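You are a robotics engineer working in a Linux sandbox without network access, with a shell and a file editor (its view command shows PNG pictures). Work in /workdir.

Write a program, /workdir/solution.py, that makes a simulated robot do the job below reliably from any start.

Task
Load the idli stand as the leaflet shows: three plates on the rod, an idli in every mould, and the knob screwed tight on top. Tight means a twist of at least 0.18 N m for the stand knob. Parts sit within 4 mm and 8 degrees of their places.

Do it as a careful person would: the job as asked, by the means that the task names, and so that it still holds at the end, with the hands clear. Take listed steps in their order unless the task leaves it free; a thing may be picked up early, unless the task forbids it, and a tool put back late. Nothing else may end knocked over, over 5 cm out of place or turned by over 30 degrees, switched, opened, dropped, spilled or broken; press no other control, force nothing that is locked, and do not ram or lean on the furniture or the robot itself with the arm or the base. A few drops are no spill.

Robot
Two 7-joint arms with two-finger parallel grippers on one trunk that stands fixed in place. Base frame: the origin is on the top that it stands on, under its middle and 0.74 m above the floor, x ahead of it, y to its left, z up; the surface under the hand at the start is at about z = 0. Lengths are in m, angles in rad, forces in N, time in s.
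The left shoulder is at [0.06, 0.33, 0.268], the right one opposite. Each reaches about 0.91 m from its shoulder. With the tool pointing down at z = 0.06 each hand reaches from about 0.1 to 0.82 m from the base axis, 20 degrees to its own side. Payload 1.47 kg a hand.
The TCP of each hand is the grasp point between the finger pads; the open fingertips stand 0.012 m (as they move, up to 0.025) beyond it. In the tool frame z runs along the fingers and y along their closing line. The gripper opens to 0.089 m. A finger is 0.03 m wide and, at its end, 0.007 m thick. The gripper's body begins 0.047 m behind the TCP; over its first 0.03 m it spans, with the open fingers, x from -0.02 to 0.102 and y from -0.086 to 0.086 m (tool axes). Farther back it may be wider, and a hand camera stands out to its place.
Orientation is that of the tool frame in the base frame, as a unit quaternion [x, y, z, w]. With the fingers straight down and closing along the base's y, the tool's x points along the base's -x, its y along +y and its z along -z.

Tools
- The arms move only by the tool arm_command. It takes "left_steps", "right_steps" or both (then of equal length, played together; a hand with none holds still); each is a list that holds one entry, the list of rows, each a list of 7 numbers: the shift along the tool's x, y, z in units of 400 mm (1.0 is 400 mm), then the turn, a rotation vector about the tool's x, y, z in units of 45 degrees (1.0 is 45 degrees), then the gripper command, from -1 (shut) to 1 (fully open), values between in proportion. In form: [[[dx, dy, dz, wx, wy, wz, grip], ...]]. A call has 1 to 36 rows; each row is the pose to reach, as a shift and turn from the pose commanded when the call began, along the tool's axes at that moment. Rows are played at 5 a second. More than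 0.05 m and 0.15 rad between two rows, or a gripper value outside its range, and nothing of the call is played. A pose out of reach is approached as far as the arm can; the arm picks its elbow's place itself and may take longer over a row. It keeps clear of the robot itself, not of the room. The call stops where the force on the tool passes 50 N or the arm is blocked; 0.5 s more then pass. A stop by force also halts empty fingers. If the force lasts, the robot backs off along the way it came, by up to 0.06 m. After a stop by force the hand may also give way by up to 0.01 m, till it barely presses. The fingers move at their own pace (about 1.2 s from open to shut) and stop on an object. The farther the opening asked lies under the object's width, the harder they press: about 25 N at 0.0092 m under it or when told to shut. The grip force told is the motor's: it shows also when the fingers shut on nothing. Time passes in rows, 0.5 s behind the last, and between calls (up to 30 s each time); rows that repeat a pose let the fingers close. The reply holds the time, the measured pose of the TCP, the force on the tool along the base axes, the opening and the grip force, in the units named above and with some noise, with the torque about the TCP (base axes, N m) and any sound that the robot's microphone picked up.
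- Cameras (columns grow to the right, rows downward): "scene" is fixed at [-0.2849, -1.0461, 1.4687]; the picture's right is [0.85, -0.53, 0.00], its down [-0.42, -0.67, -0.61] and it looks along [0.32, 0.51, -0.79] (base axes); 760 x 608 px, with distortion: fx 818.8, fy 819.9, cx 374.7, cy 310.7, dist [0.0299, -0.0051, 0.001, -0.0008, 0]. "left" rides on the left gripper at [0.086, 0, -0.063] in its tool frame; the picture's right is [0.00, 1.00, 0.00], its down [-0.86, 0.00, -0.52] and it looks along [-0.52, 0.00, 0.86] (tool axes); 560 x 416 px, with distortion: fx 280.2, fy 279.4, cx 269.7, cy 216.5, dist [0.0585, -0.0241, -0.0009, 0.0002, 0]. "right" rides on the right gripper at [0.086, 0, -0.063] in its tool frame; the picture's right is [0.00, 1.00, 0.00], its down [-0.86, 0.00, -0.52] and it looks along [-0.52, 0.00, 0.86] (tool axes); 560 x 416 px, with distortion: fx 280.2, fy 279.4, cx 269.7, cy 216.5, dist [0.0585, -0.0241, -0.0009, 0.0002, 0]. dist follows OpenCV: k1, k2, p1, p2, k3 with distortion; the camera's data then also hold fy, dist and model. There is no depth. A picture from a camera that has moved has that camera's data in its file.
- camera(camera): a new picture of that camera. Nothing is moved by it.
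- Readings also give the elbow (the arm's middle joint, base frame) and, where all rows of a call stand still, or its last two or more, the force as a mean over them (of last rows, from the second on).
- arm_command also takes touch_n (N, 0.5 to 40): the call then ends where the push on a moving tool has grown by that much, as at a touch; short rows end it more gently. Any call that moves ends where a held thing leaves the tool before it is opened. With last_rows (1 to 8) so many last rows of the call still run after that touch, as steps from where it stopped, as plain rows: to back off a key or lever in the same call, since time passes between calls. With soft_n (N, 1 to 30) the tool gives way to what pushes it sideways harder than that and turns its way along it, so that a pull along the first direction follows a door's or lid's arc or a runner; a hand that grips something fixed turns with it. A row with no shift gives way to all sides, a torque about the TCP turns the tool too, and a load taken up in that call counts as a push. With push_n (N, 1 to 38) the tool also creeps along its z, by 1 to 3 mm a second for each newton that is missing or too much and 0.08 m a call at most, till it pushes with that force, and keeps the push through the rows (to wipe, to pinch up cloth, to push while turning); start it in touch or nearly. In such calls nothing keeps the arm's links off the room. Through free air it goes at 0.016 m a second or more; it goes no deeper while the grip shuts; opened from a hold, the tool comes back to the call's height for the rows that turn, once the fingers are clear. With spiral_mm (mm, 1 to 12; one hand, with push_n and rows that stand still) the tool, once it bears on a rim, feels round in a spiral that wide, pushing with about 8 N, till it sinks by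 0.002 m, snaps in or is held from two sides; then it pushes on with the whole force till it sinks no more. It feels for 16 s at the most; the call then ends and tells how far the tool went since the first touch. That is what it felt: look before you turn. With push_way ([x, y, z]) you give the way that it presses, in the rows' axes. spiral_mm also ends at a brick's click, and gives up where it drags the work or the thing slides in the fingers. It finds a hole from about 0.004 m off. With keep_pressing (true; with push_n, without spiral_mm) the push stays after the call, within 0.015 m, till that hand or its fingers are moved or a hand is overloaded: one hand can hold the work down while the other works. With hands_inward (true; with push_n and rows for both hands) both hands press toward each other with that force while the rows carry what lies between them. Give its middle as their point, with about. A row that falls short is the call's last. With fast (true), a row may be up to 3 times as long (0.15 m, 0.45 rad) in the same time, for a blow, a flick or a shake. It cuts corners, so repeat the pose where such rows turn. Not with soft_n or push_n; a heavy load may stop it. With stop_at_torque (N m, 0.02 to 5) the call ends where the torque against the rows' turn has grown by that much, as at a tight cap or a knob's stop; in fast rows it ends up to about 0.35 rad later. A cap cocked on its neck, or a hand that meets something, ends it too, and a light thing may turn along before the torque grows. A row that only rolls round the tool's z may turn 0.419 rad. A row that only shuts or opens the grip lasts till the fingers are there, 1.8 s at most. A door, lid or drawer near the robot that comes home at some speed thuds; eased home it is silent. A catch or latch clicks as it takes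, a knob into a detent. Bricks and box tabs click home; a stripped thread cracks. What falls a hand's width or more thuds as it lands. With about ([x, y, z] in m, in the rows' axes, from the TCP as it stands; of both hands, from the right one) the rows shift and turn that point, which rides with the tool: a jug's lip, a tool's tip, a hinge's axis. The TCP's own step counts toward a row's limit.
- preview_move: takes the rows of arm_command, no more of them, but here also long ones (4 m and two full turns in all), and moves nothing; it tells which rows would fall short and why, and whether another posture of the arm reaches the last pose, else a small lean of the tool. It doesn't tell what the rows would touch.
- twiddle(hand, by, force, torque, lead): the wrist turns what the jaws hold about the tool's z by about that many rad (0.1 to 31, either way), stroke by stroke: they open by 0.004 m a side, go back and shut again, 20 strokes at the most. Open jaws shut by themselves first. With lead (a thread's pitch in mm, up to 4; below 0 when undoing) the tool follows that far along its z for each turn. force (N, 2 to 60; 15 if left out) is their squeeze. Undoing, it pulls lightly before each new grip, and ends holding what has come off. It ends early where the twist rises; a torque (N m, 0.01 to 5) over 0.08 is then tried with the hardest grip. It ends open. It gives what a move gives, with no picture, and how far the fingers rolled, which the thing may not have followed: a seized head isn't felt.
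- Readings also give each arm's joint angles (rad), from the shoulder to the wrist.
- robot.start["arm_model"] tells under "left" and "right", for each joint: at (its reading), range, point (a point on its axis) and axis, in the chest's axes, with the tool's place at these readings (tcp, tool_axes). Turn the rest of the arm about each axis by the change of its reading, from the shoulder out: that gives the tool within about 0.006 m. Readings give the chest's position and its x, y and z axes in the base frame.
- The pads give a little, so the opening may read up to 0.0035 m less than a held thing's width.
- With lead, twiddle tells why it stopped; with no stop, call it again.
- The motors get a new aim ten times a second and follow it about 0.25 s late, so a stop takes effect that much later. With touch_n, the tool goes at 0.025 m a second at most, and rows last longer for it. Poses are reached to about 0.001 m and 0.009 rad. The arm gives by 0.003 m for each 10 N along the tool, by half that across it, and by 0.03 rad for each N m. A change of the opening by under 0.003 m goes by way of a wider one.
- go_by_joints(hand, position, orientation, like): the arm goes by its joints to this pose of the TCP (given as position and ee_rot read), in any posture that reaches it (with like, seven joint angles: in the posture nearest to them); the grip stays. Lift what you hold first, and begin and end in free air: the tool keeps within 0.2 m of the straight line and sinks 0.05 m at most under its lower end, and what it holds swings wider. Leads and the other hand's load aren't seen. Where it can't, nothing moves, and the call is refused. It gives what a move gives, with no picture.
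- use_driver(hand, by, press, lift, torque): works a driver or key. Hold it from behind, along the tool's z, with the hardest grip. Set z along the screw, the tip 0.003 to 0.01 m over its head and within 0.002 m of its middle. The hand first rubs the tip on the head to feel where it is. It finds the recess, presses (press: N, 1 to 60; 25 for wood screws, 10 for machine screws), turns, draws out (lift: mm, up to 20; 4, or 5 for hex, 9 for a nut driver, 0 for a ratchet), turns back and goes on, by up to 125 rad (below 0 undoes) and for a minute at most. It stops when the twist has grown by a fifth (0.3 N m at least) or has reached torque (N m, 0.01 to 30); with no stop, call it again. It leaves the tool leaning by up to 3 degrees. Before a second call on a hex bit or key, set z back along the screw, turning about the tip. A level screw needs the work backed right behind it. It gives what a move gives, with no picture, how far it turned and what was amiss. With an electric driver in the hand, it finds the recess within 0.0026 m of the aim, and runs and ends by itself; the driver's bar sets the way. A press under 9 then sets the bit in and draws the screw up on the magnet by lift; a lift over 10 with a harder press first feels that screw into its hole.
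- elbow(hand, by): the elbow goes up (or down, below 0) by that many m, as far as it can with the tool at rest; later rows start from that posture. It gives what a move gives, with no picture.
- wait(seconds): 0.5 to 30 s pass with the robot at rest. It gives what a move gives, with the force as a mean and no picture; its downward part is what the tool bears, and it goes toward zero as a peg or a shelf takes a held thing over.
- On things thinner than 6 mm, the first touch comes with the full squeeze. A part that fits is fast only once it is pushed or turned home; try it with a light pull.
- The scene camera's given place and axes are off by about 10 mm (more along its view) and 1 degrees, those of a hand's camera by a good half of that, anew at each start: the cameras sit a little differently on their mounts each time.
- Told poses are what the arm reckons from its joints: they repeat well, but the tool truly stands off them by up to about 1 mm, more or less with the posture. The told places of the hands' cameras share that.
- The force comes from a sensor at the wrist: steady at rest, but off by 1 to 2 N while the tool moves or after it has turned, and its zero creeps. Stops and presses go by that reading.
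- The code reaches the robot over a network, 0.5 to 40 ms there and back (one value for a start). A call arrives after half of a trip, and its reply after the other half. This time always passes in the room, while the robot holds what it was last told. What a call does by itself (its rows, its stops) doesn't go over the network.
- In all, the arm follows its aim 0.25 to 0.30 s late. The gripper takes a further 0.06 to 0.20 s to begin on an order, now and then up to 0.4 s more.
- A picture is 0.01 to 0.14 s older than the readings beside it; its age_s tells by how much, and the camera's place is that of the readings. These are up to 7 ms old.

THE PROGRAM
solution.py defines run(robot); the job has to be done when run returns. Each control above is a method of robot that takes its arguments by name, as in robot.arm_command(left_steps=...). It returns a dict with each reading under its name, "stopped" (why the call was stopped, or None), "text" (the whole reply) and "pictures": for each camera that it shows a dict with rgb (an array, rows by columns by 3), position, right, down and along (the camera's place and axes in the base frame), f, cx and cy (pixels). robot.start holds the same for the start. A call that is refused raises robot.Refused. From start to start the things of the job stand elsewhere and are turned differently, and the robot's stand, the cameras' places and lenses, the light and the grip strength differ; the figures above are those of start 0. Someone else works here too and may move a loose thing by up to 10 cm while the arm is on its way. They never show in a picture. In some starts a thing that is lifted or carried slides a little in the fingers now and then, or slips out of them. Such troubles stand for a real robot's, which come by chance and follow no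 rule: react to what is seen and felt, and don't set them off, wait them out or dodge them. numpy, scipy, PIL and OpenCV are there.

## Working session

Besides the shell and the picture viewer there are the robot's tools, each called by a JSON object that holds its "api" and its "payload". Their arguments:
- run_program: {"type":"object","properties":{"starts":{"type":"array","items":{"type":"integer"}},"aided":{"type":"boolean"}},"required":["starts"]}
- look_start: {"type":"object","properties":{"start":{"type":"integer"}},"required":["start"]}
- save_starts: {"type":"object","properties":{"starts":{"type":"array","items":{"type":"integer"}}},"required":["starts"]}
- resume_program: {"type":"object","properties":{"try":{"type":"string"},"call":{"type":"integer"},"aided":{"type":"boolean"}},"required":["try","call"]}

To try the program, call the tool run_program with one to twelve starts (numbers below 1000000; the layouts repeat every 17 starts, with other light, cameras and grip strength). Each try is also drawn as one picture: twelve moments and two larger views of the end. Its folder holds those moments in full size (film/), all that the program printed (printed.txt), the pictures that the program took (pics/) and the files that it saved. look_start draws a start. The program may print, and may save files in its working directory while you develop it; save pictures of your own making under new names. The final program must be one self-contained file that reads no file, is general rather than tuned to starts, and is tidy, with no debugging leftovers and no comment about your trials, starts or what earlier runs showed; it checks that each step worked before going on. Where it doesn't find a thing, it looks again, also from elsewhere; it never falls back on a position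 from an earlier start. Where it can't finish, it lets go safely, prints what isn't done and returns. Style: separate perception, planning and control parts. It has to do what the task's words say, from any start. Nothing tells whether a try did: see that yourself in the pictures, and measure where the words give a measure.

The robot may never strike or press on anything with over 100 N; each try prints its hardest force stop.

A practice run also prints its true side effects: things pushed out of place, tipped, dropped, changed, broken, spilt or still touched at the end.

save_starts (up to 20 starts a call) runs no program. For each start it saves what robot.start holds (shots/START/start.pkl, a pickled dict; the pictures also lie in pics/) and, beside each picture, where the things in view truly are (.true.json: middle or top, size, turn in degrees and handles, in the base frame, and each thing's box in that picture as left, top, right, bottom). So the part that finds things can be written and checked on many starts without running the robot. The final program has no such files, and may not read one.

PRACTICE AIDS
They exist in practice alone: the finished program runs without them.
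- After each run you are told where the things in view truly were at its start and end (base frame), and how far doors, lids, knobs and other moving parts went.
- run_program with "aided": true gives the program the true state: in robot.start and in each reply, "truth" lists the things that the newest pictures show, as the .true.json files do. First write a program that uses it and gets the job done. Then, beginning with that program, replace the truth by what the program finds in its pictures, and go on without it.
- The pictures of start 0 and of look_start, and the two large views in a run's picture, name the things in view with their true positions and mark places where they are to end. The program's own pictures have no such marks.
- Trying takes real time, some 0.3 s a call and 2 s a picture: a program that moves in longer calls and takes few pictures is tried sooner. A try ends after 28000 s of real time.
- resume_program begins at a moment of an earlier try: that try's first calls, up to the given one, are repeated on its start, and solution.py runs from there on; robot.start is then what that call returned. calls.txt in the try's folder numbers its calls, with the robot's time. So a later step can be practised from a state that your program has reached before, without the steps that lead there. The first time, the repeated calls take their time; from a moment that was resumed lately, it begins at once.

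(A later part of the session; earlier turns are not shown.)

View /workdir/v/a.png

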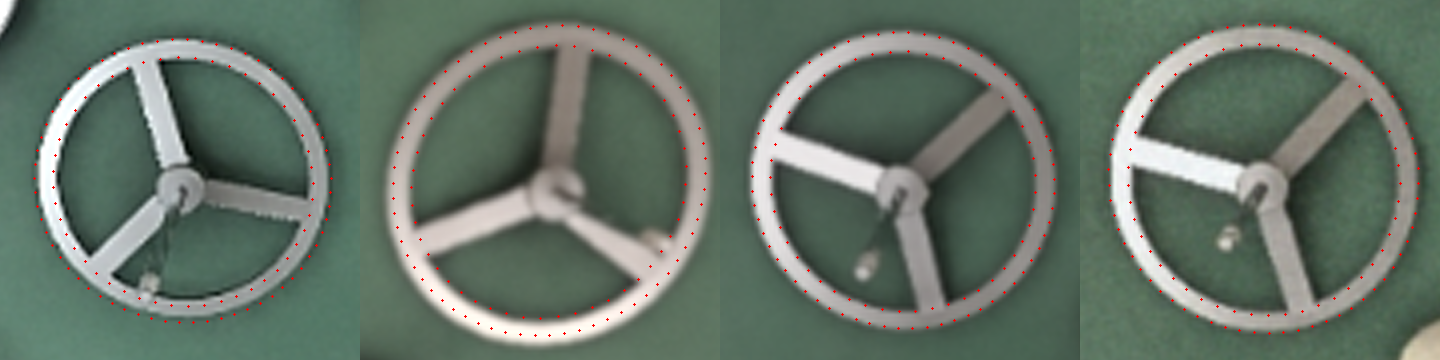

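```bash
cd /workdir && wc -l src/*.py && cat src/00_head.py && cat src/10_perception.py | head -420
```

```text
  153 src/00_head.py
  689 src/10_perception.py
  480 src/20_planning.py
  174 src/30_control.py
  461 src/40_job.py
   62 src/dev.py
 2019 total
"""Loads the idli stand: three staggered plates, an idli in every mould, the knob tight on top.

The file has four parts. Perception finds the things in the hand cameras' pictures, planning
chooses grips and ways, control turns poses into robot calls, and the job puts them together.
Lengths are in m and angles in rad; a pose is a 4 x 4 matrix in the base frame.
"""
import copy
from contextlib import contextmanager, suppress
from dataclasses import dataclass, field, replace
from functools import partial
from itertools import product

import cv2
import numpy as np
from scipy import ndimage
from scipy.optimize import least_squares
from scipy.spatial.transform import Rotation

# =============================================================================================
# The parts and the gripper
# =============================================================================================

UP = np.array([0.0, 0.0, 1.0])
THIRD = 2 * np.pi / 3

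# A plate's origin is the lower end of its hole; its x axis points to a mould.
PLATE_RADIUS, PLATE_RIM_Z, PLATE_FACE_Z, PLATE_HEIGHT = 0.0834, 0.0124, 0.012, 0.038
SLEEVE_RADIUS = 0.009
MOULD_ORBIT, MOULD_FLOOR_Z, VENT_ORBIT = 0.0469, 0.0035, 0.008

# The foot's origin is on the table under the rod; its x axis points along a spoke.
RING_OUTER, RING_INNER, RING_Z = 0.066, 0.058, 0.0053
HUB_HEIGHT, ROD_RADIUS, ROD_TOP = 0.020, 0.003, 0.145

# An idli's origin is its middle.
IDLI_RADIUS, IDLI_HALF_HEIGHT = 0.028, 0.0125
IDLI_PROFILE = np.array([(radius, side * z) for side in (-1, 1) for radius, z in (
    (0.0, IDLI_HALF_HEIGHT), (0.0084, 0.0122), (0.014, 0.0115), (0.0182, 0.0102),
    (0.0224, 0.008), (0.0252, 0.0064), (0.0269, 0.0052), (IDLI_RADIUS, 0.0028))])

# The knob's origin is the mouth of its thread.
KNOB_RADIUS, KNOB_HEIGHT = 0.016, 0.030
KNOB_PROFILE = np.array([(0.0097, 0.0), (0.01575, 0.015), (0.01575, 0.0266), (0.0129, KNOB_HEIGHT)])
THREAD_PITCH = 0.001

# The leaflet: the moulds of each plate, from the lowest up, lie this far round from the spokes.
LEAFLET_TURNS = (THIRD / 2, 0.0, THIRD / 2)
STACK_TOP = HUB_HEIGHT + len(LEAFLET_TURNS) * PLATE_HEIGHT
TIGHT_TORQUE = 0.18

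TRAY_HALF, TRAY_FLOOR_HALF, TRAY_FLOOR_Z, TRAY_RIM_Z = 0.125, 0.112, 0.004, 0.009
LEAFLET_HALF, LEAFLET_DEPTH, LEAFLET_HEIGHT, LEAFLET_LEAN = 0.21, 0.193, 0.265, 0.5

FULL_OPENING = 0.089
FINGER_EDGES = np.array([  # from the middle of a pad's end
    [(0.015, 0.0076, -0.015), (0.015, 0.0076, -0.003)],
    [(0.011, 0.0, -0.001), (-0.010, 0.0, -0.001)],
    [(-0.0147, 0.0, -0.005), (-0.0147, 0.0, -0.018)]])
CAMERA_PLACE = np.array([0.086, 0.0, -0.063])
LOOK_DOWN = 0.54  # the tool's pitch at which its camera looks straight down


def fingertip(opening):
    """How far the fingertips stand beyond the TCP."""
    return np.interp(opening, [0.018, 0.032, 0.056, 0.070, 0.089],
                     [0.0251, 0.0249, 0.0219, 0.0187, 0.0121])


class Setback(Exception):
    """A step did not work out; it may be tried again after a new look."""


# =============================================================================================
# Geometry
# =============================================================================================

def frame(position=(0, 0, 0), turn=(0, 0, 0)):
    pose = np.eye(4)
    pose[:3, :3] = Rotation.from_rotvec(turn).as_matrix()
    pose[:3, 3] = position
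    return pose


def tool_frame(position, heading, pitch):
    """Fingers down and the camera toward `heading`; `pitch` raises the camera's side."""
    return frame(position, UP * heading) @ np.diag([1.0, -1, -1, 1]) @ frame(turn=(0, pitch, 0))


def place(pose):
    return pose[..., :3, 3]


def yaw(pose):
    return np.arctan2(pose[..., 1, 0], pose[..., 0, 0])


def tilt(pose):
    return np.arccos(np.clip(pose[2, 2], -1, 1))


def turn_of(pose):
    return Rotation.from_matrix(pose[..., :3, :3]).as_rotvec()


def relative(pose, other):
    """`other` in the axes of `pose`."""
    return np.linalg.inv(pose) @ other


def carry(pose, points):
    """Points given in the axes of a pose (or of each of many poses), in the base frame."""
    return np.asarray(points) @ np.swapaxes(pose[..., :3, :3], -1, -2) + place(pose)[..., None, :]


def shifted(pose, shift):
    pose = pose.copy()
    pose[..., :3, 3] += shift
    return pose


def turned(pose, turn, pivot=None):
    """The pose turned by a rotation vector in base axes, about its own origin or `pivot`."""
    pivot = place(pose) if pivot is None else pivot
    return frame(pivot, turn) @ shifted(pose, -pivot)


def gap(pose, other):
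    """The level distance between two poses."""
    return float(np.linalg.norm((place(pose) - place(other))[:2]))


def wrap(angle, period=2 * np.pi):
    return (angle + period / 2) % period - period / 2


def unit(vectors):
    return vectors / np.maximum(np.linalg.norm(vectors, axis=-1, keepdims=True), 1e-12)


def radial(angles):
    return np.stack([np.cos(angles), np.sin(angles), np.zeros_like(angles)], axis=-1)


def circle(radius, z, count, phase=0.0):
    return radius * radial(phase + np.arange(count) * 2 * np.pi / count) + UP * z


ROD_HULL = np.r_[circle(ROD_RADIUS, HUB_HEIGHT, 8), circle(ROD_RADIUS, ROD_TOP, 8)]
SEATS = circle(MOULD_ORBIT, MOULD_FLOOR_Z + IDLI_HALF_HEIGHT, 3)
VENTS = np.concatenate([MOULD_ORBIT * radial(k * THIRD)
                        + circle(VENT_ORBIT, MOULD_FLOOR_Z, 6, np.pi / 6) for k in range(3)])


# =============================================================================================
# Perception
# =============================================================================================

@dataclass
class Camera:
    """What has been learnt about one hand's camera."""
    mount: np.ndarray = field(default_factory=lambda: np.zeros(6))  # shift and turn, own axes
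    table_hue: np.ndarray = None
    table_votes: float = 0.0
    calibrated: bool = False


class View:
    """One picture of a hand camera: where it was taken and what each pixel shows."""

    def __init__(self, picture, tool, opening, camera):
        self.tool, self.calibrated = tool, camera.calibrated
        self.focal = np.array([picture['f'], picture.get('fy', picture['f'])])
        self.middle = np.array([picture['cx'], picture['cy']])
        self.distortion = np.array(picture.get('dist', np.zeros(5)), float)
        axes = np.array([picture['right'], picture['down'], picture['along']]).T
        self.nominal = frame(carry(tool, [CAMERA_PLACE])[0], Rotation.from_matrix(axes).as_rotvec())
        self.set_mount(camera.mount)
        self.rgb = np.asarray(picture['rgb'], np.float32)
        self.smooth = cv2.GaussianBlur(self.rgb, (0, 0), 0.8)
        self.seen = self._beside_fingers(opening, 4 if camera.calibrated else 18)
        self._sort_colours(camera)

    def set_mount(self, mount):
        self.pose = self.nominal @ frame(mount[:3], mount[3:])

    def project(self, points):
        local = (np.asarray(points) - place(self.pose)) @ self.pose[:3, :3]
        depth = np.maximum(local[..., 2], 1e-4)
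        x, y = (np.clip(local[..., k] / depth, -1.3, 1.3) for k in range(2))
        k1, k2, p1, p2, k3 = self.distortion
        r = x * x + y * y
        gain = 1 + r * (k1 + r * (k2 + r * k3))
        bent = [x * gain + 2 * p1 * x * y + p2 * (r + 2 * x * x),
                y * gain + 2 * p2 * x * y + p1 * (r + 2 * y * y)]
        return np.stack(bent, axis=-1) * self.focal + self.middle

    @staticmethod
    def sample(image, pixels):
        """The image's values at an array of pixels; 0 outside the picture."""
        grid = np.float32(pixels).reshape(-1, pixels.shape[-2], 2)
        values = cv2.remap(image, grid, None, cv2.INTER_LINEAR)
        return values.reshape(pixels.shape[:-1] + image.shape[2:])

    def share(self, image, points):
        """The image's mean over those of the points that are in view, and what part these are."""
        pixels = self.project(points)
        seen = self.sample(self.seen, pixels)
        return (self.sample(image, pixels) * seen).sum(-1) / (seen.sum(-1) + 1e-6), seen.mean(-1)

    def doubt(self, pose):
        """How far off a place that was found in this view may be."""
        return np.linalg.norm(place(pose) - place(self.pose)) * (0.005 if self.calibrated else 0.04)

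    def hide(self, points, margin=5):
        """Leaves out the part of the picture that a convex thing covers."""
        self._blank(self.seen, points, margin)

    def _blank(self, image, points, margin):
        hull = cv2.convexHull(np.int32(np.round(self.project(points))))
        cv2.fillConvexPoly(image, hull, 0.0)
        cv2.polylines(image, [hull], True, 0.0, 2 * margin)

    def _beside_fingers(self, opening, margin):
        seen = np.ones(self.rgb.shape[:2], np.float32)
        pad = [(0.015, 0.0, 0.0), (0.015, 0.007, 0.0), (0.015, 0.0, 0.07), (0.015, 0.007, 0.07)]
        back = [(0.009, 0.0, 0.006), (0.009, 0.013, 0.006), (0.009, 0.017, 0.05), (0.009, 0, 0.05)]
        knuckle = [(0.015, 0.005, 0.04), (0.015, 0.02, 0.04), (0.015, 0.045, 0.07),
                   (0.015, 0.045, 0.085), (0.015, 0.0, 0.085)]
        for side in (-1, 1):
            for part in (pad, back, knuckle):
                corners = [(end * x, side * (opening / 2 + y), fingertip(opening) - z)
                           for x, y, z in part for end in (-1, 1)]
                self._blank(seen, carry(self.tool, corners), margin)
        return seen

    def _sort_colours(self, camera):
        """Tells the green table and leaf from the steel, the idlis and the black knob."""
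        red, green, blue = np.moveaxis(np.log(cv2.GaussianBlur(self.rgb, (0, 0), 0.9) + 8), 2, 0)
        hue = np.stack([green - red, green - blue], axis=-1)
        pixels = self.project(table_grid((0.25, 0.0), 0.3, 0.0, 0.005))
        columns, rows = np.int32(pixels[self.sample(self.seen, pixels) > 0.999]).T
        votes, *edges = np.histogram2d(*hue[rows, columns].T, bins=100, range=[(-0.3, 0.7)] * 2)
        votes = ndimage.gaussian_filter(votes, 1.5)
        if camera.table_hue is None or votes.max() > camera.table_votes:
            best = np.unravel_index(votes.argmax(), votes.shape)
            camera.table_hue = np.array([e[k] + 0.005 for e, k in zip(edges, best)])
            camera.table_votes = votes.max()
        greener, yellower = np.moveaxis(hue - camera.table_hue, 2, 0)
        table = (np.abs(greener) < 0.14) & (np.abs(yellower) < 0.14)
        leaf = (greener > -0.05) & (yellower > 0.3)
        plain = (greener <= -0.14) & (greener > -0.55) & (np.abs(yellower + 0.05) < 0.3)
        lighter = green - np.median(green[table] if table.any() else green)
        self.leaf = np.float32(leaf)
        self.bare = np.float32((greener > -0.14) & (yellower > -0.14))
        self.pale = np.float32(plain & (lighter > -0.35))
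        self.plain = np.float32(plain)

    def specks(self, size):
        """The middles of the small dark spots that are about `size` pixels wide."""
        blur = max(1.0, 0.35 * size)
        grey = np.log(self.rgb.mean(axis=2) + 10)
        xx, xy, yy = (ndimage.gaussian_filter(grey, blur, order=order) * blur ** 2
                      for order in ((0, 2), (1, 1), (2, 0)))
        roundness = ((xx + yy) / 2 - np.hypot((xx - yy) / 2, xy)) * self.seen
        peaks = (roundness == ndimage.maximum_filter(roundness, 5)) & (roundness > 0.01)
        rows, columns = np.nonzero(peaks[1:-1, 1:-1])
        rows, columns, depth = rows + 1, columns + 1, xx + yy
        across = vertex(*(depth[rows, columns + k] for k in (-1, 0, 1)))
        down = vertex(*(depth[rows + k, columns] for k in (-1, 0, 1)))
        return np.stack([columns + across, rows + down], axis=-1)


def vertex(before, at, after):
    """Where the parabola through three evenly spaced values peaks."""
    return np.clip((after - before) / np.maximum(2 * (2 * at - before - after), 1e-9), -1, 1)


def edge_circle(radius, z, eye, count=96, outward=1):
    """A round edge as seen from `eye`: its points, and normals square to the lines of sight."""
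    points = circle(radius, z, count)
    normals = unit(np.cross(points - eye, circle(1, 0, count, np.pi / 2)))
    return points, normals * outward * np.sign(eye[2] - z)


def silhouette(profile, eye, count=64):
    """The same for the outline of a convex turned body with this (radius, z) profile."""
    ahead = unit(UP * profile[:, 1].mean() - eye)
    side = unit(np.cross(ahead, np.eye(3)[np.abs(ahead).argmin()]))
    around = circle(1, 0, count)[:, :2] @ np.array([side, np.cross(ahead, side)])
    normals = around
    for _ in range(3):
        level = normals * [1, 1, 0]
        facing = np.stack([np.linalg.norm(level, axis=1), normals[:, 2]], axis=1)
        radius, z = profile[(facing @ profile.T).argmax(axis=1)].T
        points = unit(level) * radius[:, None] + UP * z[:, None]
        sight = points - eye
        normals = unit(around - ahead * ((sight * around).sum(1) / (sight @ ahead))[:, None])
    return points, normals


def plate_outline(eye):
    return edge_circle(PLATE_RADIUS, PLATE_RIM_Z, eye)


def foot_outline(eye):
    edges = edge_circle(RING_OUTER, RING_Z, eye, 64), edge_circle(RING_INNER, RING_Z, eye, 48, -1)
    return tuple(np.concatenate(part) for part in zip(*edges))


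def idli_outline(eye):
    return silhouette(IDLI_PROFILE, eye)


def knob_outline(eye):
    return silhouette(KNOB_PROFILE, eye)


def finger_outline(eye):
    """Three straight edges of each of the fully open fingers, in the tool's axes."""
    points, normals = [], []
    for side, edge in product((-1, 1), FINGER_EDGES):
        ends = (edge + [0, FULL_OPENING / 2, fingertip(FULL_OPENING)]) * [1, side, 1]
        points.append(np.linspace(*ends, 8))
        normals.append(side * unit(np.cross(points[-1] - eye, ends[1] - ends[0])))
    return np.concatenate(points), np.concatenate(normals)


def paler(step):
    return 2 * step[..., 0] - step[..., 1]


def darker(step):
    """Black things are darker than what is round them or, where they shine, less green."""
    return np.maximum(-2 * step[..., 1], 2 * (step[..., 0] + step[..., 2]) - 4 * step[..., 1])


def creamier(step):
    return 4 * (step[..., 1] - step[..., 2])


def different(step):
    return np.hypot(paler(step), 2 * np.maximum(step[..., 0] - step[..., 2], 0))


@dataclass(frozen=True)
class Kind:
    """How one kind of part looks."""
    name: str
    outline: object  # eye -> edge points and their normals, in the part's axes
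    contrast: object  # the step in colour from outside to inside -> the strength of that edge
    rest_z: float = 0.0  # the height of its origin when it stands on the table
    widest_z: float = 0.0  # the height of its widest place over its origin
    body: tuple = ()  # between these radii it covers the table, seen from above
    surround: tuple = ()  # between these the table shows


PLATE = Kind('plate', plate_outline, paler, 0.0, PLATE_RIM_Z, (0.02, 0.078), (0.089, 0.099))
FOOT = Kind('foot', foot_outline, paler, 0.0, RING_Z, (0.059, 0.065), (0.035, 0.052))
IDLI = Kind('idli', idli_outline, paler, IDLI_HALF_HEIGHT, 0.0, (0.0, 0.024), (0.033, 0.041))
IDLI_ON_STEEL = replace(IDLI, contrast=creamier)
HELD_IDLI = replace(IDLI, contrast=different)
KNOB = Kind('knob', knob_outline, darker, 0.0, 0.02, (0.0, 0.014), (0.024, 0.032))
FINGERS = Kind('fingers', finger_outline, darker)


@dataclass
class Fit:
    """A pose, the part of the outline that was in view, and the part of that which matched."""
    pose: np.ndarray
    in_view: float
    match: float
    vents: tuple = ((), ())  # a plate's vent holes: which ones were found, and their pixels

    def good(self, in_view=0.45, match=0.55):
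        return self.in_view >= in_view and self.match >= match * (0.6 if len(self.vents[0]) else 1)


def slack(level, height=0.0, lean=0.0, spin=0.0):
    """How far a fit may stray from the first guess, along and about the base axes."""
    return np.array([level, level, height, lean, lean, spin])


def trace_edges(view, kind, pose, reach):
    """The edge strength across each point of the expected outline, `reach` pixels either way."""
    points, normals = kind.outline(place(relative(pose, view.pose)))
    pixels = view.project(carry(pose, points))
    across = unit((normals @ pose[:3, :3].T @ view.pose[:3, :3])[:, :2])
    steps = np.arange(-reach - 0.5, reach + 0.6, 0.5)
    lines = pixels[:, None] + steps[:, None] * across[:, None]
    colours = view.sample(view.smooth, lines)
    seen = (view.sample(view.seen, lines) > 0.999) | (kind is FINGERS)
    strength = kind.contrast(colours[:, :-2] - colours[:, 2:]) * (seen[:, :-2] & seen[:, 2:])
    return points, pixels, across, steps[1:-1], strength, seen[:, len(steps) // 2]


def slide_outline(view, kind, pose, search, depth):
    """The pose shifted to where most edges lie on its outline.

    It is shifted level by up to `search`, and along the line of sight by up to `depth`.
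    """
    sight = place(view.pose) - place(pose)
    scale = view.focal[0] / np.linalg.norm(sight)
    reach = int((1.6 * search + 0.5 * depth) * scale) + 2
    points, pixels, across, steps, strength, _ = trace_edges(view, kind, pose, reach)
    strength = ndimage.maximum_filter1d(np.sqrt(np.clip(strength, 0, 30)), 3, axis=1)
    gain = [((view.project(carry(pose, points) + 1e-3 * way) - pixels) * across).sum(1) * 1e3
            for way in np.eye(3)]
    ticks = np.linspace(-search, search, 2 * min(int(search * scale) + 1, 30) + 1)
    shifts = np.stack(np.meshgrid(ticks, ticks, 0), axis=-1).reshape(-1, 3)
    shifts = shifts[np.linalg.norm(shifts, axis=1) <= search]
    nearer = 0.003 * np.arange(-int(depth / 0.003), int(depth / 0.003) + 1)
    shifts = (shifts + np.multiply.outer(nearer, unit(sight))[:, None]).reshape(-1, 3)
    index = np.clip(np.round((shifts @ gain - steps[0]) * 2), 0, len(steps) - 1).astype(int)
    return shifted(pose, shifts[strength[np.arange(len(points)), index].sum(axis=1).argmax()])


def find_edges(view, kind, pose, reach):
    """Finds the edges near an expected outline.

    Gives which of its points are in view, and a function that tells by how many pixels the
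    outline at some pose misses each of these edges.
    """
    points, pixels, across, steps, strength, seen = trace_edges(view, kind, pose, reach)
    rows, peak = np.arange(len(points)), strength[:, 1:-1].argmax(axis=1) + 1
    before, at, after = (strength[rows, peak + k] for k in (-1, 0, 1))
    found = seen & (at > 3) & (at >= before) & (at >= after)
    edges = pixels + across * (steps[peak] + 0.5 * vertex(before, at, after))[:, None]
    return seen, lambda trial: ((view.project(carry(trial, points)) - edges) * across).sum(1)[found]


def fit_outline(view, kind, guess, freedom, search=0.008, vents=((), ())):
    """Fits a part's pose to the edges near its expected outline, and to its vent holes."""
    pose = slide_outline(view, kind, guess, search, 1.5 * freedom[2]) if search else guess
    free = np.flatnonzero(freedom)
    state = np.r_[place(pose) - place(guess), 0, 0, 0][free] / freedom[free]
    holes, spots = VENTS[list(vents[0])], np.reshape(vents[1], (-1, 2))

    def posed(values):
        change = np.zeros(6)
        change[free] = values * freedom[free]
        return shifted(turned(guess, change[3:]), change[:3])

    for reach in (4, 3, 2):
        seen, off_edge = find_edges(view, kind, pose, reach)

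        def misses(values):
            trial = posed(values)
            return np.r_[off_edge(trial), 2 * (view.project(carry(trial, holes)) - spots).ravel()]

        for _ in range(4):
            miss = misses(state)
            slope = np.array([misses(state + 1e-3 * way) - miss for way in np.eye(len(free))]) * 1e3
            weighted = slope / (1 + (miss / (0.3 * reach)) ** 2)
            state = state - np.linalg.solve(weighted @ slope.T + np.eye(len(free)),
                                            weighted @ miss + state)
        pose = posed(state)
    on_edge = np.abs(off_edge(pose)) < 1.0
    return Fit(pose, seen.mean(), on_edge.sum() / max(seen.sum(), 1), vents)


def match_vents(view, pose):
    """Turns a plate about its axis to fit the vent holes; gives that pose and the holes found."""
    scale = view.focal[0] / np.linalg.norm(place(pose) - place(view.pose))
    specks = view.specks(0.0018 * scale)
    rim = np.float32(view.project(carry(pose, circle(0.066, MOULD_FLOOR_Z, 24))))
    specks = specks[[cv2.pointPolygonTest(rim, tuple(map(float, s)), False) > 0 for s in specks]]
    if len(specks) < 4:
        return pose, ((), ())
    spins = np.radians(np.arange(-60, 60, 1.0))
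    poses = np.array([pose @ frame(turn=UP * spin) for spin in spins])
    offsets = specks - view.project(carry(poses, VENTS))[:, :, None]
    nearest = np.linalg.norm(offsets, axis=-1).min(axis=2)
    best = np.exp(-(nearest / (0.002 * scale)) ** 2).sum(axis=1).argmax()
    which, pixels = [], []
    for mould, offset in enumerate(offsets[best].reshape(3, 6, -1, 2)):
        shifts = offset[np.linalg.norm(offset, axis=-1) < 0.004 * scale]
        if len(shifts):
            apart = np.linalg.norm(offset - shifts[:, None, None], axis=-1)
            hits = apart.min(axis=2) < max(0.0006 * scale, 1.0)
            shift = hits.sum(axis=1).argmax()
            if hits[shift].sum() >= 4:
                which += list(6 * mould + np.flatnonzero(hits[shift]))
                pixels += list(specks[apart[shift].argmin(axis=1)[hits[shift]]])
    return (poses[best], (which, pixels)) if len(which) >= 5 else (pose, ((), ()))


def fit_plate(view, guess, freedom, search=0.008):
    """A plate's pose from its rim and, where they show, its vent holes, which give its turn."""
    rim = fit_outline(view, PLATE, guess, freedom * [1, 1, 1, 1, 1, 0], search)
    pose, vents = match_vents(view, rim.pose)
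    if not len(vents[0]):
        return rim
    return fit_outline(view, PLATE, pose, freedom + [0, 0, 0, 0, 0, 0.2], 0, vents)


def fit_foot(view, guess, search=0.008):
    """The foot's pose from its ring, and its turn from the spokes."""
    fit = fit_outline(view, FOOT, guess, slack(0.02), search)
    view.hide(carry(fit.pose, ROD_HULL), 2)
    spins = np.radians(np.arange(0, 120, 1.0))
    ways = radial(spins[:, None] + THIRD * np.arange(3))
    points = ways[:, :, None] * np.linspace(0.02, 0.052, 12)[:, None] + UP * RING_Z
    cover, _ = view.share(view.pale, points.reshape(len(spins), -1, 3) + place(fit.pose))
    if cover.max() - cover.min() < 0.4:
        return Fit(fit.pose, fit.in_view, 0.0)
    weights = np.maximum(cover - 0.6 * cover.max(), 0)
    spoke = np.angle(weights @ np.exp(3j * spins)) / 3
    spin = wrap(spoke - yaw(guess), THIRD)
    return Fit(turned(fit.pose, UP * spin), fit.in_view, fit.match)


def table_grid(middle, reach, z, cell):
    ticks = np.arange(-reach, reach, cell)
    xs, ys = np.meshgrid(middle[0] + ticks, middle[1] + ticks, indexing='ij')
    return np.stack([xs, ys, np.full_like(xs, z)], axis=-1)


def likely_places(view, kind, z, cell=0.0025):
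    """Poses at height `z` where a patch of the part's colour and size lies on the bare table."""
    eye, ahead = place(view.pose), view.pose[:3, 2]
    grid = table_grid(eye + ahead * eye[2], 1.15 * eye[2], z + kind.widest_z, cell)
    pixels = view.project(grid)
    seen = view.sample(view.seen, pixels)

    def cover(image, radii):
        ticks = np.arange(-int(radii[1] / cell) - 1, int(radii[1] / cell) + 2) * cell
        distance = np.hypot(*np.meshgrid(ticks, ticks))
        ring = np.float32((distance >= radii[0]) & (distance <= radii[1]))
        in_view, covered = (cv2.filter2D(layer, -1, ring / ring.sum(), borderType=0)
                            for layer in (seen, seen * view.sample(image, pixels)))
        return covered / np.maximum(in_view, 0.5)

    body = cover(view.plain if kind is KNOB else view.pale, kind.body)
    surround = cover(view.bare, kind.surround)
    score = cv2.GaussianBlur(2 * body + surround, (0, 0), 1.0)
    peaks = ((score == ndimage.maximum_filter(score, int(kind.body[1] / cell) | 1))
             & (body > 0.7) & (surround > 0.3))
    order = np.argsort(-score[peaks])[:16]
    return [frame([*point[:2], z]) for point in grid[peaks][order]]


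def has_dark_rim(view, pose):
    """The knob's top may shine, but it is black all round."""
    outline = KNOB.outline(place(relative(pose, view.pose)))[0]
    return view.share(view.pale, carry(pose, 0.88 * outline + 0.12 * outline.mean(axis=0)))[0] < 0.45


def solve_mount(sightings, height):
    """A camera's mount, from its own fingers and one level plate in several views.

    None if the views don't agree.
    """
    if len(sightings) < 3:
        return None
    first = sightings[0][1].pose
    spread = np.array([0.005] * 3 + [0.02] * 3)

    def misses(values):
        plate = frame([*values[6:8], height], UP * values[8])
        for view, fit in sightings:
            view.set_mount(values[:6])
            same_mould = frame(turn=UP * THIRD * np.round((yaw(fit.pose) - yaw(first)) / THIRD))
            yield view.project(carry(plate @ same_mould, VENTS[fit.vents[0]])) - fit.vents[1]

    def residuals(values):
        return np.concatenate([*(miss.ravel() for miss in misses(values)), values[:6] / spread,
                               *(2 * off_edge(view.tool) for view, off_edge in fingers)])

    values, fingers = np.r_[np.zeros(6), place(first)[:2], yaw(first)], []
    for reach in (7, 3, 2):
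        values = least_squares(residuals, values, loss='soft_l1', x_scale=0.001).x
        worst = max(np.median(np.linalg.norm(miss, axis=1)) for miss in misses(values))
        fingers = [(view, find_edges(view, FINGERS, view.tool, reach)[1]) for view, _ in sightings]
```

```bash
cd /workdir && sed -n 420,700p src/10_perception.py
```

```text
        fingers = [(view, find_edges(view, FINGERS, view.tool, reach)[1]) for view, _ in sightings]
    return values[:6] if worst < 2.0 else None


def regard_load(view, kind, hold):
    """A held part's pose in the tool's axes, as the view shows it; the part is then hidden."""
    guess = view.tool @ hold
    if kind is PLATE:
        pads = carry(guess, [UP * GRIPS[PLATE].height])[0]
        fits = (fit_plate(view, turned(guess, tip * view.tool[:3, 1], pads), slack(0.004, 0.004, 0.1))
                for tip in sorted(np.linspace(-1, 1, 15), key=abs))
        pose = next((fit.pose for fit in fits if fit.good(0.3, 0.6)), None)
        if pose is None:
            raise Setback('the plate does not show in the hand')
    else:
        fits = (fit_outline(view, HELD_IDLI if kind is IDLI else kind, guess, slack(0.002, 0.002),
                            search) for search in (0, 0.004, 0.01))
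        pose = next((fit.pose for fit in fits if fit.good(0.3, 0.65)
                     and abs(relative(view.tool, fit.pose)[1, 3]) < 0.0015), guess)
        pose = shifted(pose, -relative(view.tool, pose)[1, 3] * view.tool[:3, 1])
    view.hide(carry(pose, kind.outline(place(relative(pose, view.pose)))[0]))
    return relative(view.tool, pose)


def find_tray(views):
    """The tray's pose, from the view that shows most of its leaf; None if none does."""
    best, pose = 0.0, None
    for view in views:
        grid = table_grid(place(view.pose), 0.55, TRAY_FLOOR_Z, 0.003)
        pixels = view.project(grid)
        leaf = view.sample(view.leaf, pixels) * view.sample(view.seen, pixels) > 0.5
        patches, count = ndimage.label(ndimage.binary_closing(ndimage.binary_opening(leaf)))
        if count:
            cells = grid[patches == np.bincount(patches.ravel())[1:].argmax() + 1]
            middle, size, degrees = cv2.minAreaRect(np.float32(cells[:, :2] * 1000))
            worth = len(cells) * (2 if view.calibrated else 1)
            if worth > best and np.allclose(size, 2000 * TRAY_FLOOR_HALF, atol=25):
                best, pose = worth, frame(np.r_[middle, 0] / 1000, UP * np.radians(degrees))
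    return pose


def find_backdrop(views, cell=0.005):
    """The x at which the table ends, and the middle of the leaflet's lower edge (or None)."""
    grid = table_grid((0.4, 0.0), 0.9, 0.0, cell)
    bare, pale = np.zeros((2, *grid.shape[:2]), np.float32)
    for view in views:
        pixels = view.project(grid)
        seen = view.sample(view.seen, pixels)
        bare = np.maximum(bare, seen * view.sample(view.bare, pixels))
        pale = np.maximum(pale, seen * view.sample(view.pale, pixels))
    bare = np.float32(ndimage.binary_opening(bare > 0.5))
    far_edge = np.percentile(grid[bare > 0][:, 0], 99.5)
    offsets = table_grid((0, 0), 0.3, 0.0, cell)
    best, leaflet = 2.1, None
    for angle in np.radians(np.arange(-30, 31, 2)):
        back, side = offsets @ radial(angle), np.abs(offsets @ radial(angle + np.pi / 2))
        sheet = (side < LEAFLET_HALF) & (back > 0) & (back < 0.04)
        before = (side < LEAFLET_HALF) & (back < 0) & (back > -0.02)
        beside = (np.abs(side - LEAFLET_HALF - 0.03) < 0.02) & (back > 0) & (back < 0.03)
        score = sum(cv2.filter2D(layer, -1, np.float32(patch / patch.sum()), borderType=0)
                    for layer, patch in ((pale * (1 - bare), sheet), (bare, before), (bare, beside)))
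        if score.max() > best:
            best, leaflet = score.max(), frame(grid.reshape(-1, 3)[score.argmax()], UP * angle)
    return far_edge, leaflet


@dataclass(eq=False)
class Thing:
    """A loose part, and the view that placed it best."""
    kind: Kind
    pose: np.ndarray
    view: View

    @property
    def doubt(self):
        return self.view.doubt(self.pose)


class Stand:
    """The foot and what it carries."""

    def __init__(self, pose, doubt):
        self.pose, self.doubt = pose, doubt
        self.turns = []  # each plate's turn from the spokes
        self.sag = np.eye(4)  # how the top plate leans on the rod
        self.filled = set()  # the top plate's moulds that hold an idli
        self.has_knob = False

    def shelf(self, level, turn):
        return self.pose @ frame(UP * (HUB_HEIGHT + level * PLATE_HEIGHT), UP * turn)

    @property
    def top(self):
        """The pose of the top plate, or of the bare foot."""
        return self.shelf(len(self.turns) - 1, self.turns[-1]) if self.turns else self.pose

    def seat(self, mould):
        return frame(carry(self.top @ self.sag, SEATS)[mould])

    def hull(self):
        height = place(self.top)[2] + (PLATE_HEIGHT if self.turns else RING_Z)
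        radius = PLATE_RADIUS if self.turns else RING_OUTER
        return carry(self.pose, np.r_[circle(RING_OUTER, 0, 16), circle(radius, height - 0.02, 16),
                                      circle(radius, min(height, 0.03), 16)])

    def measure(self, view, guess=None):
        """Takes the stand's pose from this view; False if it isn't at (or near) the guess."""
        guess = self.top if guess is None else guess
        search = 0.012 + (0 if view.calibrated and self.doubt < 0.005 else 0.015)
        if self.turns:
            fit = fit_plate(view, guess, slack(0.02, view.doubt(guess), 0.02), search)
        else:
            fit = fit_foot(view, guess, search)
        if not fit.good(0.3, 0.6):
            return False
        self.pose = frame(carry(fit.pose, [UP * PLATE_HEIGHT / 2])[0] * [1, 1, 0],
                          UP * (yaw(self.pose) + yaw(fit.pose) - yaw(self.top)))
        self.sag, self.doubt = relative(self.top, fit.pose), view.doubt(self.pose)
        return True

    def find(self, view):
        """As measure, but also searches the rest of the view for a stand that has been moved."""
        if self.measure(view):
            return True
        kind, top = PLATE if self.turns else FOOT, self.top
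        for guess in likely_places(view, kind, place(top)[2]):
            fit = fit_outline(view, kind, guess, slack(0.03, 0.03), 0.03)
            if (fit.good(0.6, 0.7) and abs(place(fit.pose)[2] - place(top)[2]) < 0.009
                    and self.measure(view, shifted(top, (place(fit.pose) - place(top)) * [1, 1, 0]))):
                self.turn_to_idlis(view)
                return True
        return False

    def take_new_plate(self, view):
        """Notes a further plate, if one is due and shows on the rod."""
        level = len(self.turns)
        if level == len(LEAFLET_TURNS) or level and len(self.filled) < len(SEATS):
            return False
        shelf = self.shelf(level, LEAFLET_TURNS[level])
        fit = fit_plate(view, shelf, slack(0.02, 0.01), 0.015)
        if not (fit.good() and len(fit.vents[0]) and abs(fit.pose[2, 3] - shelf[2, 3]) < 0.004):
            return False
        self.turns.append(LEAFLET_TURNS[level] + wrap(yaw(fit.pose) - yaw(shelf), THIRD))
        self.filled = set()
        return self.measure(view, fit.pose)

    def forget_top(self):
        self.turns.pop()
        self.filled = set(range(len(SEATS))) if self.turns else set()

    def idlis_in(self, view):
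        """The poses of the idlis that show on the top plate, in its moulds or beside them."""
        found = []
        lying = np.r_[circle(0.04, 0, 9), circle(0.065, 0, 15)] + UP * (PLATE_FACE_Z + 0.009)
        for points, height, search in ((SEATS, 0.0005, 0.005), (lying, 0.004, 0.018)):
            for point in carry(self.top @ self.sag, points):
                if all(gap(frame(point), known) > 1.5 * IDLI_RADIUS for known in found):
                    fit = fit_outline(view, IDLI_ON_STEEL, frame(point), slack(0.02, height), search)
                    if (fit.good(0.5, 0.7) and abs(place(fit.pose)[2] - point[2]) < 0.007
                            and all(gap(fit.pose, known) > IDLI_RADIUS for known in found)):
                        found.append(fit.pose)
        return found

    def check_moulds(self, view, tolerance):
        """Notes which moulds hold an idli; gives the idlis that lie elsewhere on the plate."""
        if not self.turns:
            return []
        empty = {vent // 6 for vent in match_vents(view, self.top @ self.sag)[1][0]}
        self.filled -= empty
        strays = []
        for pose in self.idlis_in(view):
            offset, mould = min((gap(pose, self.seat(k)), k) for k in range(len(SEATS)))
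            if mould in empty and offset < IDLI_RADIUS - VENT_ORBIT:
                continue
            if offset < tolerance:
                self.filled.add(mould)
            else:
                strays.append(Thing(IDLI, pose, view))
                if offset < IDLI_RADIUS:
                    self.filled.discard(mould)
        return strays

    def knob_height(self, view):
        """How far over the top plate's sleeve a knob shows on the rod; None if none does."""
        guess = frame(place(self.pose) + UP * (STACK_TOP + 0.003))
        fit = fit_outline(view, KNOB, guess, slack(0.004, 0.004))
        return place(fit.pose)[2] - STACK_TOP if fit.good() else None

    def turn_to_idlis(self, view):
        """A full plate hides its vent holes; if it has been turned, its idlis show by how much."""
        idlis = self.idlis_in(view) if len(self.filled) == len(SEATS) else []
        if len(idlis) > 1:
            x, y, _ = np.transpose([place(relative(self.top, pose)) for pose in idlis])
            spin = np.angle(np.exp(3j * np.arctan2(y, x)).sum()) / 3
            if abs(spin) > np.radians(2):
                self.pose = turned(self.pose, UP * spin)


class World:
    """All that is known of the table, kept up to date from every picture."""

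    def __init__(self):
        self.things = []
        self.stand = None
        self.tray = self.leaflet = None
        self.far_edge = np.inf

    def loose(self, kind):
        return [thing for thing in self.things if thing.kind is kind]

    def map_fixtures(self, views):
        self.tray = find_tray(views)
        self.far_edge, self.leaflet = find_backdrop(views)

    def floor_under(self, pose):
        """The height of what a thing rests on: the table, the tray or, partly, its rim."""
        if self.tray is None:
            return 0.0
        out = np.abs(place(relative(self.tray, pose))[:2]).max()
        return np.interp(out, [TRAY_FLOOR_HALF, TRAY_HALF + 0.021, TRAY_HALF + 0.027],
                         [TRAY_FLOOR_Z, 0.002, 0.0])

    def take_in(self, view):
        """Updates the stand and the loose things; tells whether the stand was seen."""
        stand_seen = self.stand.find(view) if self.stand else self._discover_stand(view)
        if self.stand:
            view = copy.copy(view)
            view.seen = view.seen.copy()
            view.hide(self.stand.hull())
        self.things = [thing for thing in self.things if not self._is_gone(thing, view)]
        for kind in (PLATE, IDLI, KNOB):
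            for guess in likely_places(view, kind, kind.rest_z):
                guess = shifted(guess, UP * self.floor_under(guess))
                fit = fit_outline(view, kind, guess, slack(0.02, 0.0 if view.calibrated else 0.004))
                if (fit.match > 0.7 and fit.in_view * fit.match > 0.55
                        and (kind is not KNOB or has_dark_rim(view, fit.pose))):
                    self._note(kind, frame([*place(fit.pose)[:2], place(guess)[2]]), view)
        return stand_seen

    def _discover_stand(self, view):
        for guess in likely_places(view, FOOT, 0.0):
            fit = fit_foot(view, guess)
            if fit.good(0.6, 0.7):
                self.stand = Stand(fit.pose, view.doubt(fit.pose))
                return True
        return False

    @staticmethod
    def _is_gone(thing, view):
        core = np.concatenate([circle(part * thing.kind.body[1], thing.kind.widest_z, 12)
                               for part in (0.3, 0.7)])
        bare, in_view = view.share(view.bare, carry(thing.pose, core))
        return view.doubt(thing.pose) < thing.kind.body[1] / 2 and in_view > 0.5 and bare > 0.5

    def _note(self, kind, pose, view):
        if kind is not PLATE and any(gap(pose, plate.pose) < PLATE_RADIUS
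                                     for plate in self.loose(PLATE)):
            return
        if kind is PLATE:
            pose = fit_plate(view, pose, slack(0.02), 0).pose
        found = Thing(kind, pose, view)
        for known in self.loose(kind):
            apart, doubt = gap(pose, known.pose), known.doubt + found.doubt
            if apart < max(1.6 * kind.body[1], min(doubt, 0.05)):
                if apart < doubt + 0.003 and found.doubt > 1.5 * known.doubt:
                    return
                self.things.remove(known)
        self.things.append(found)
```

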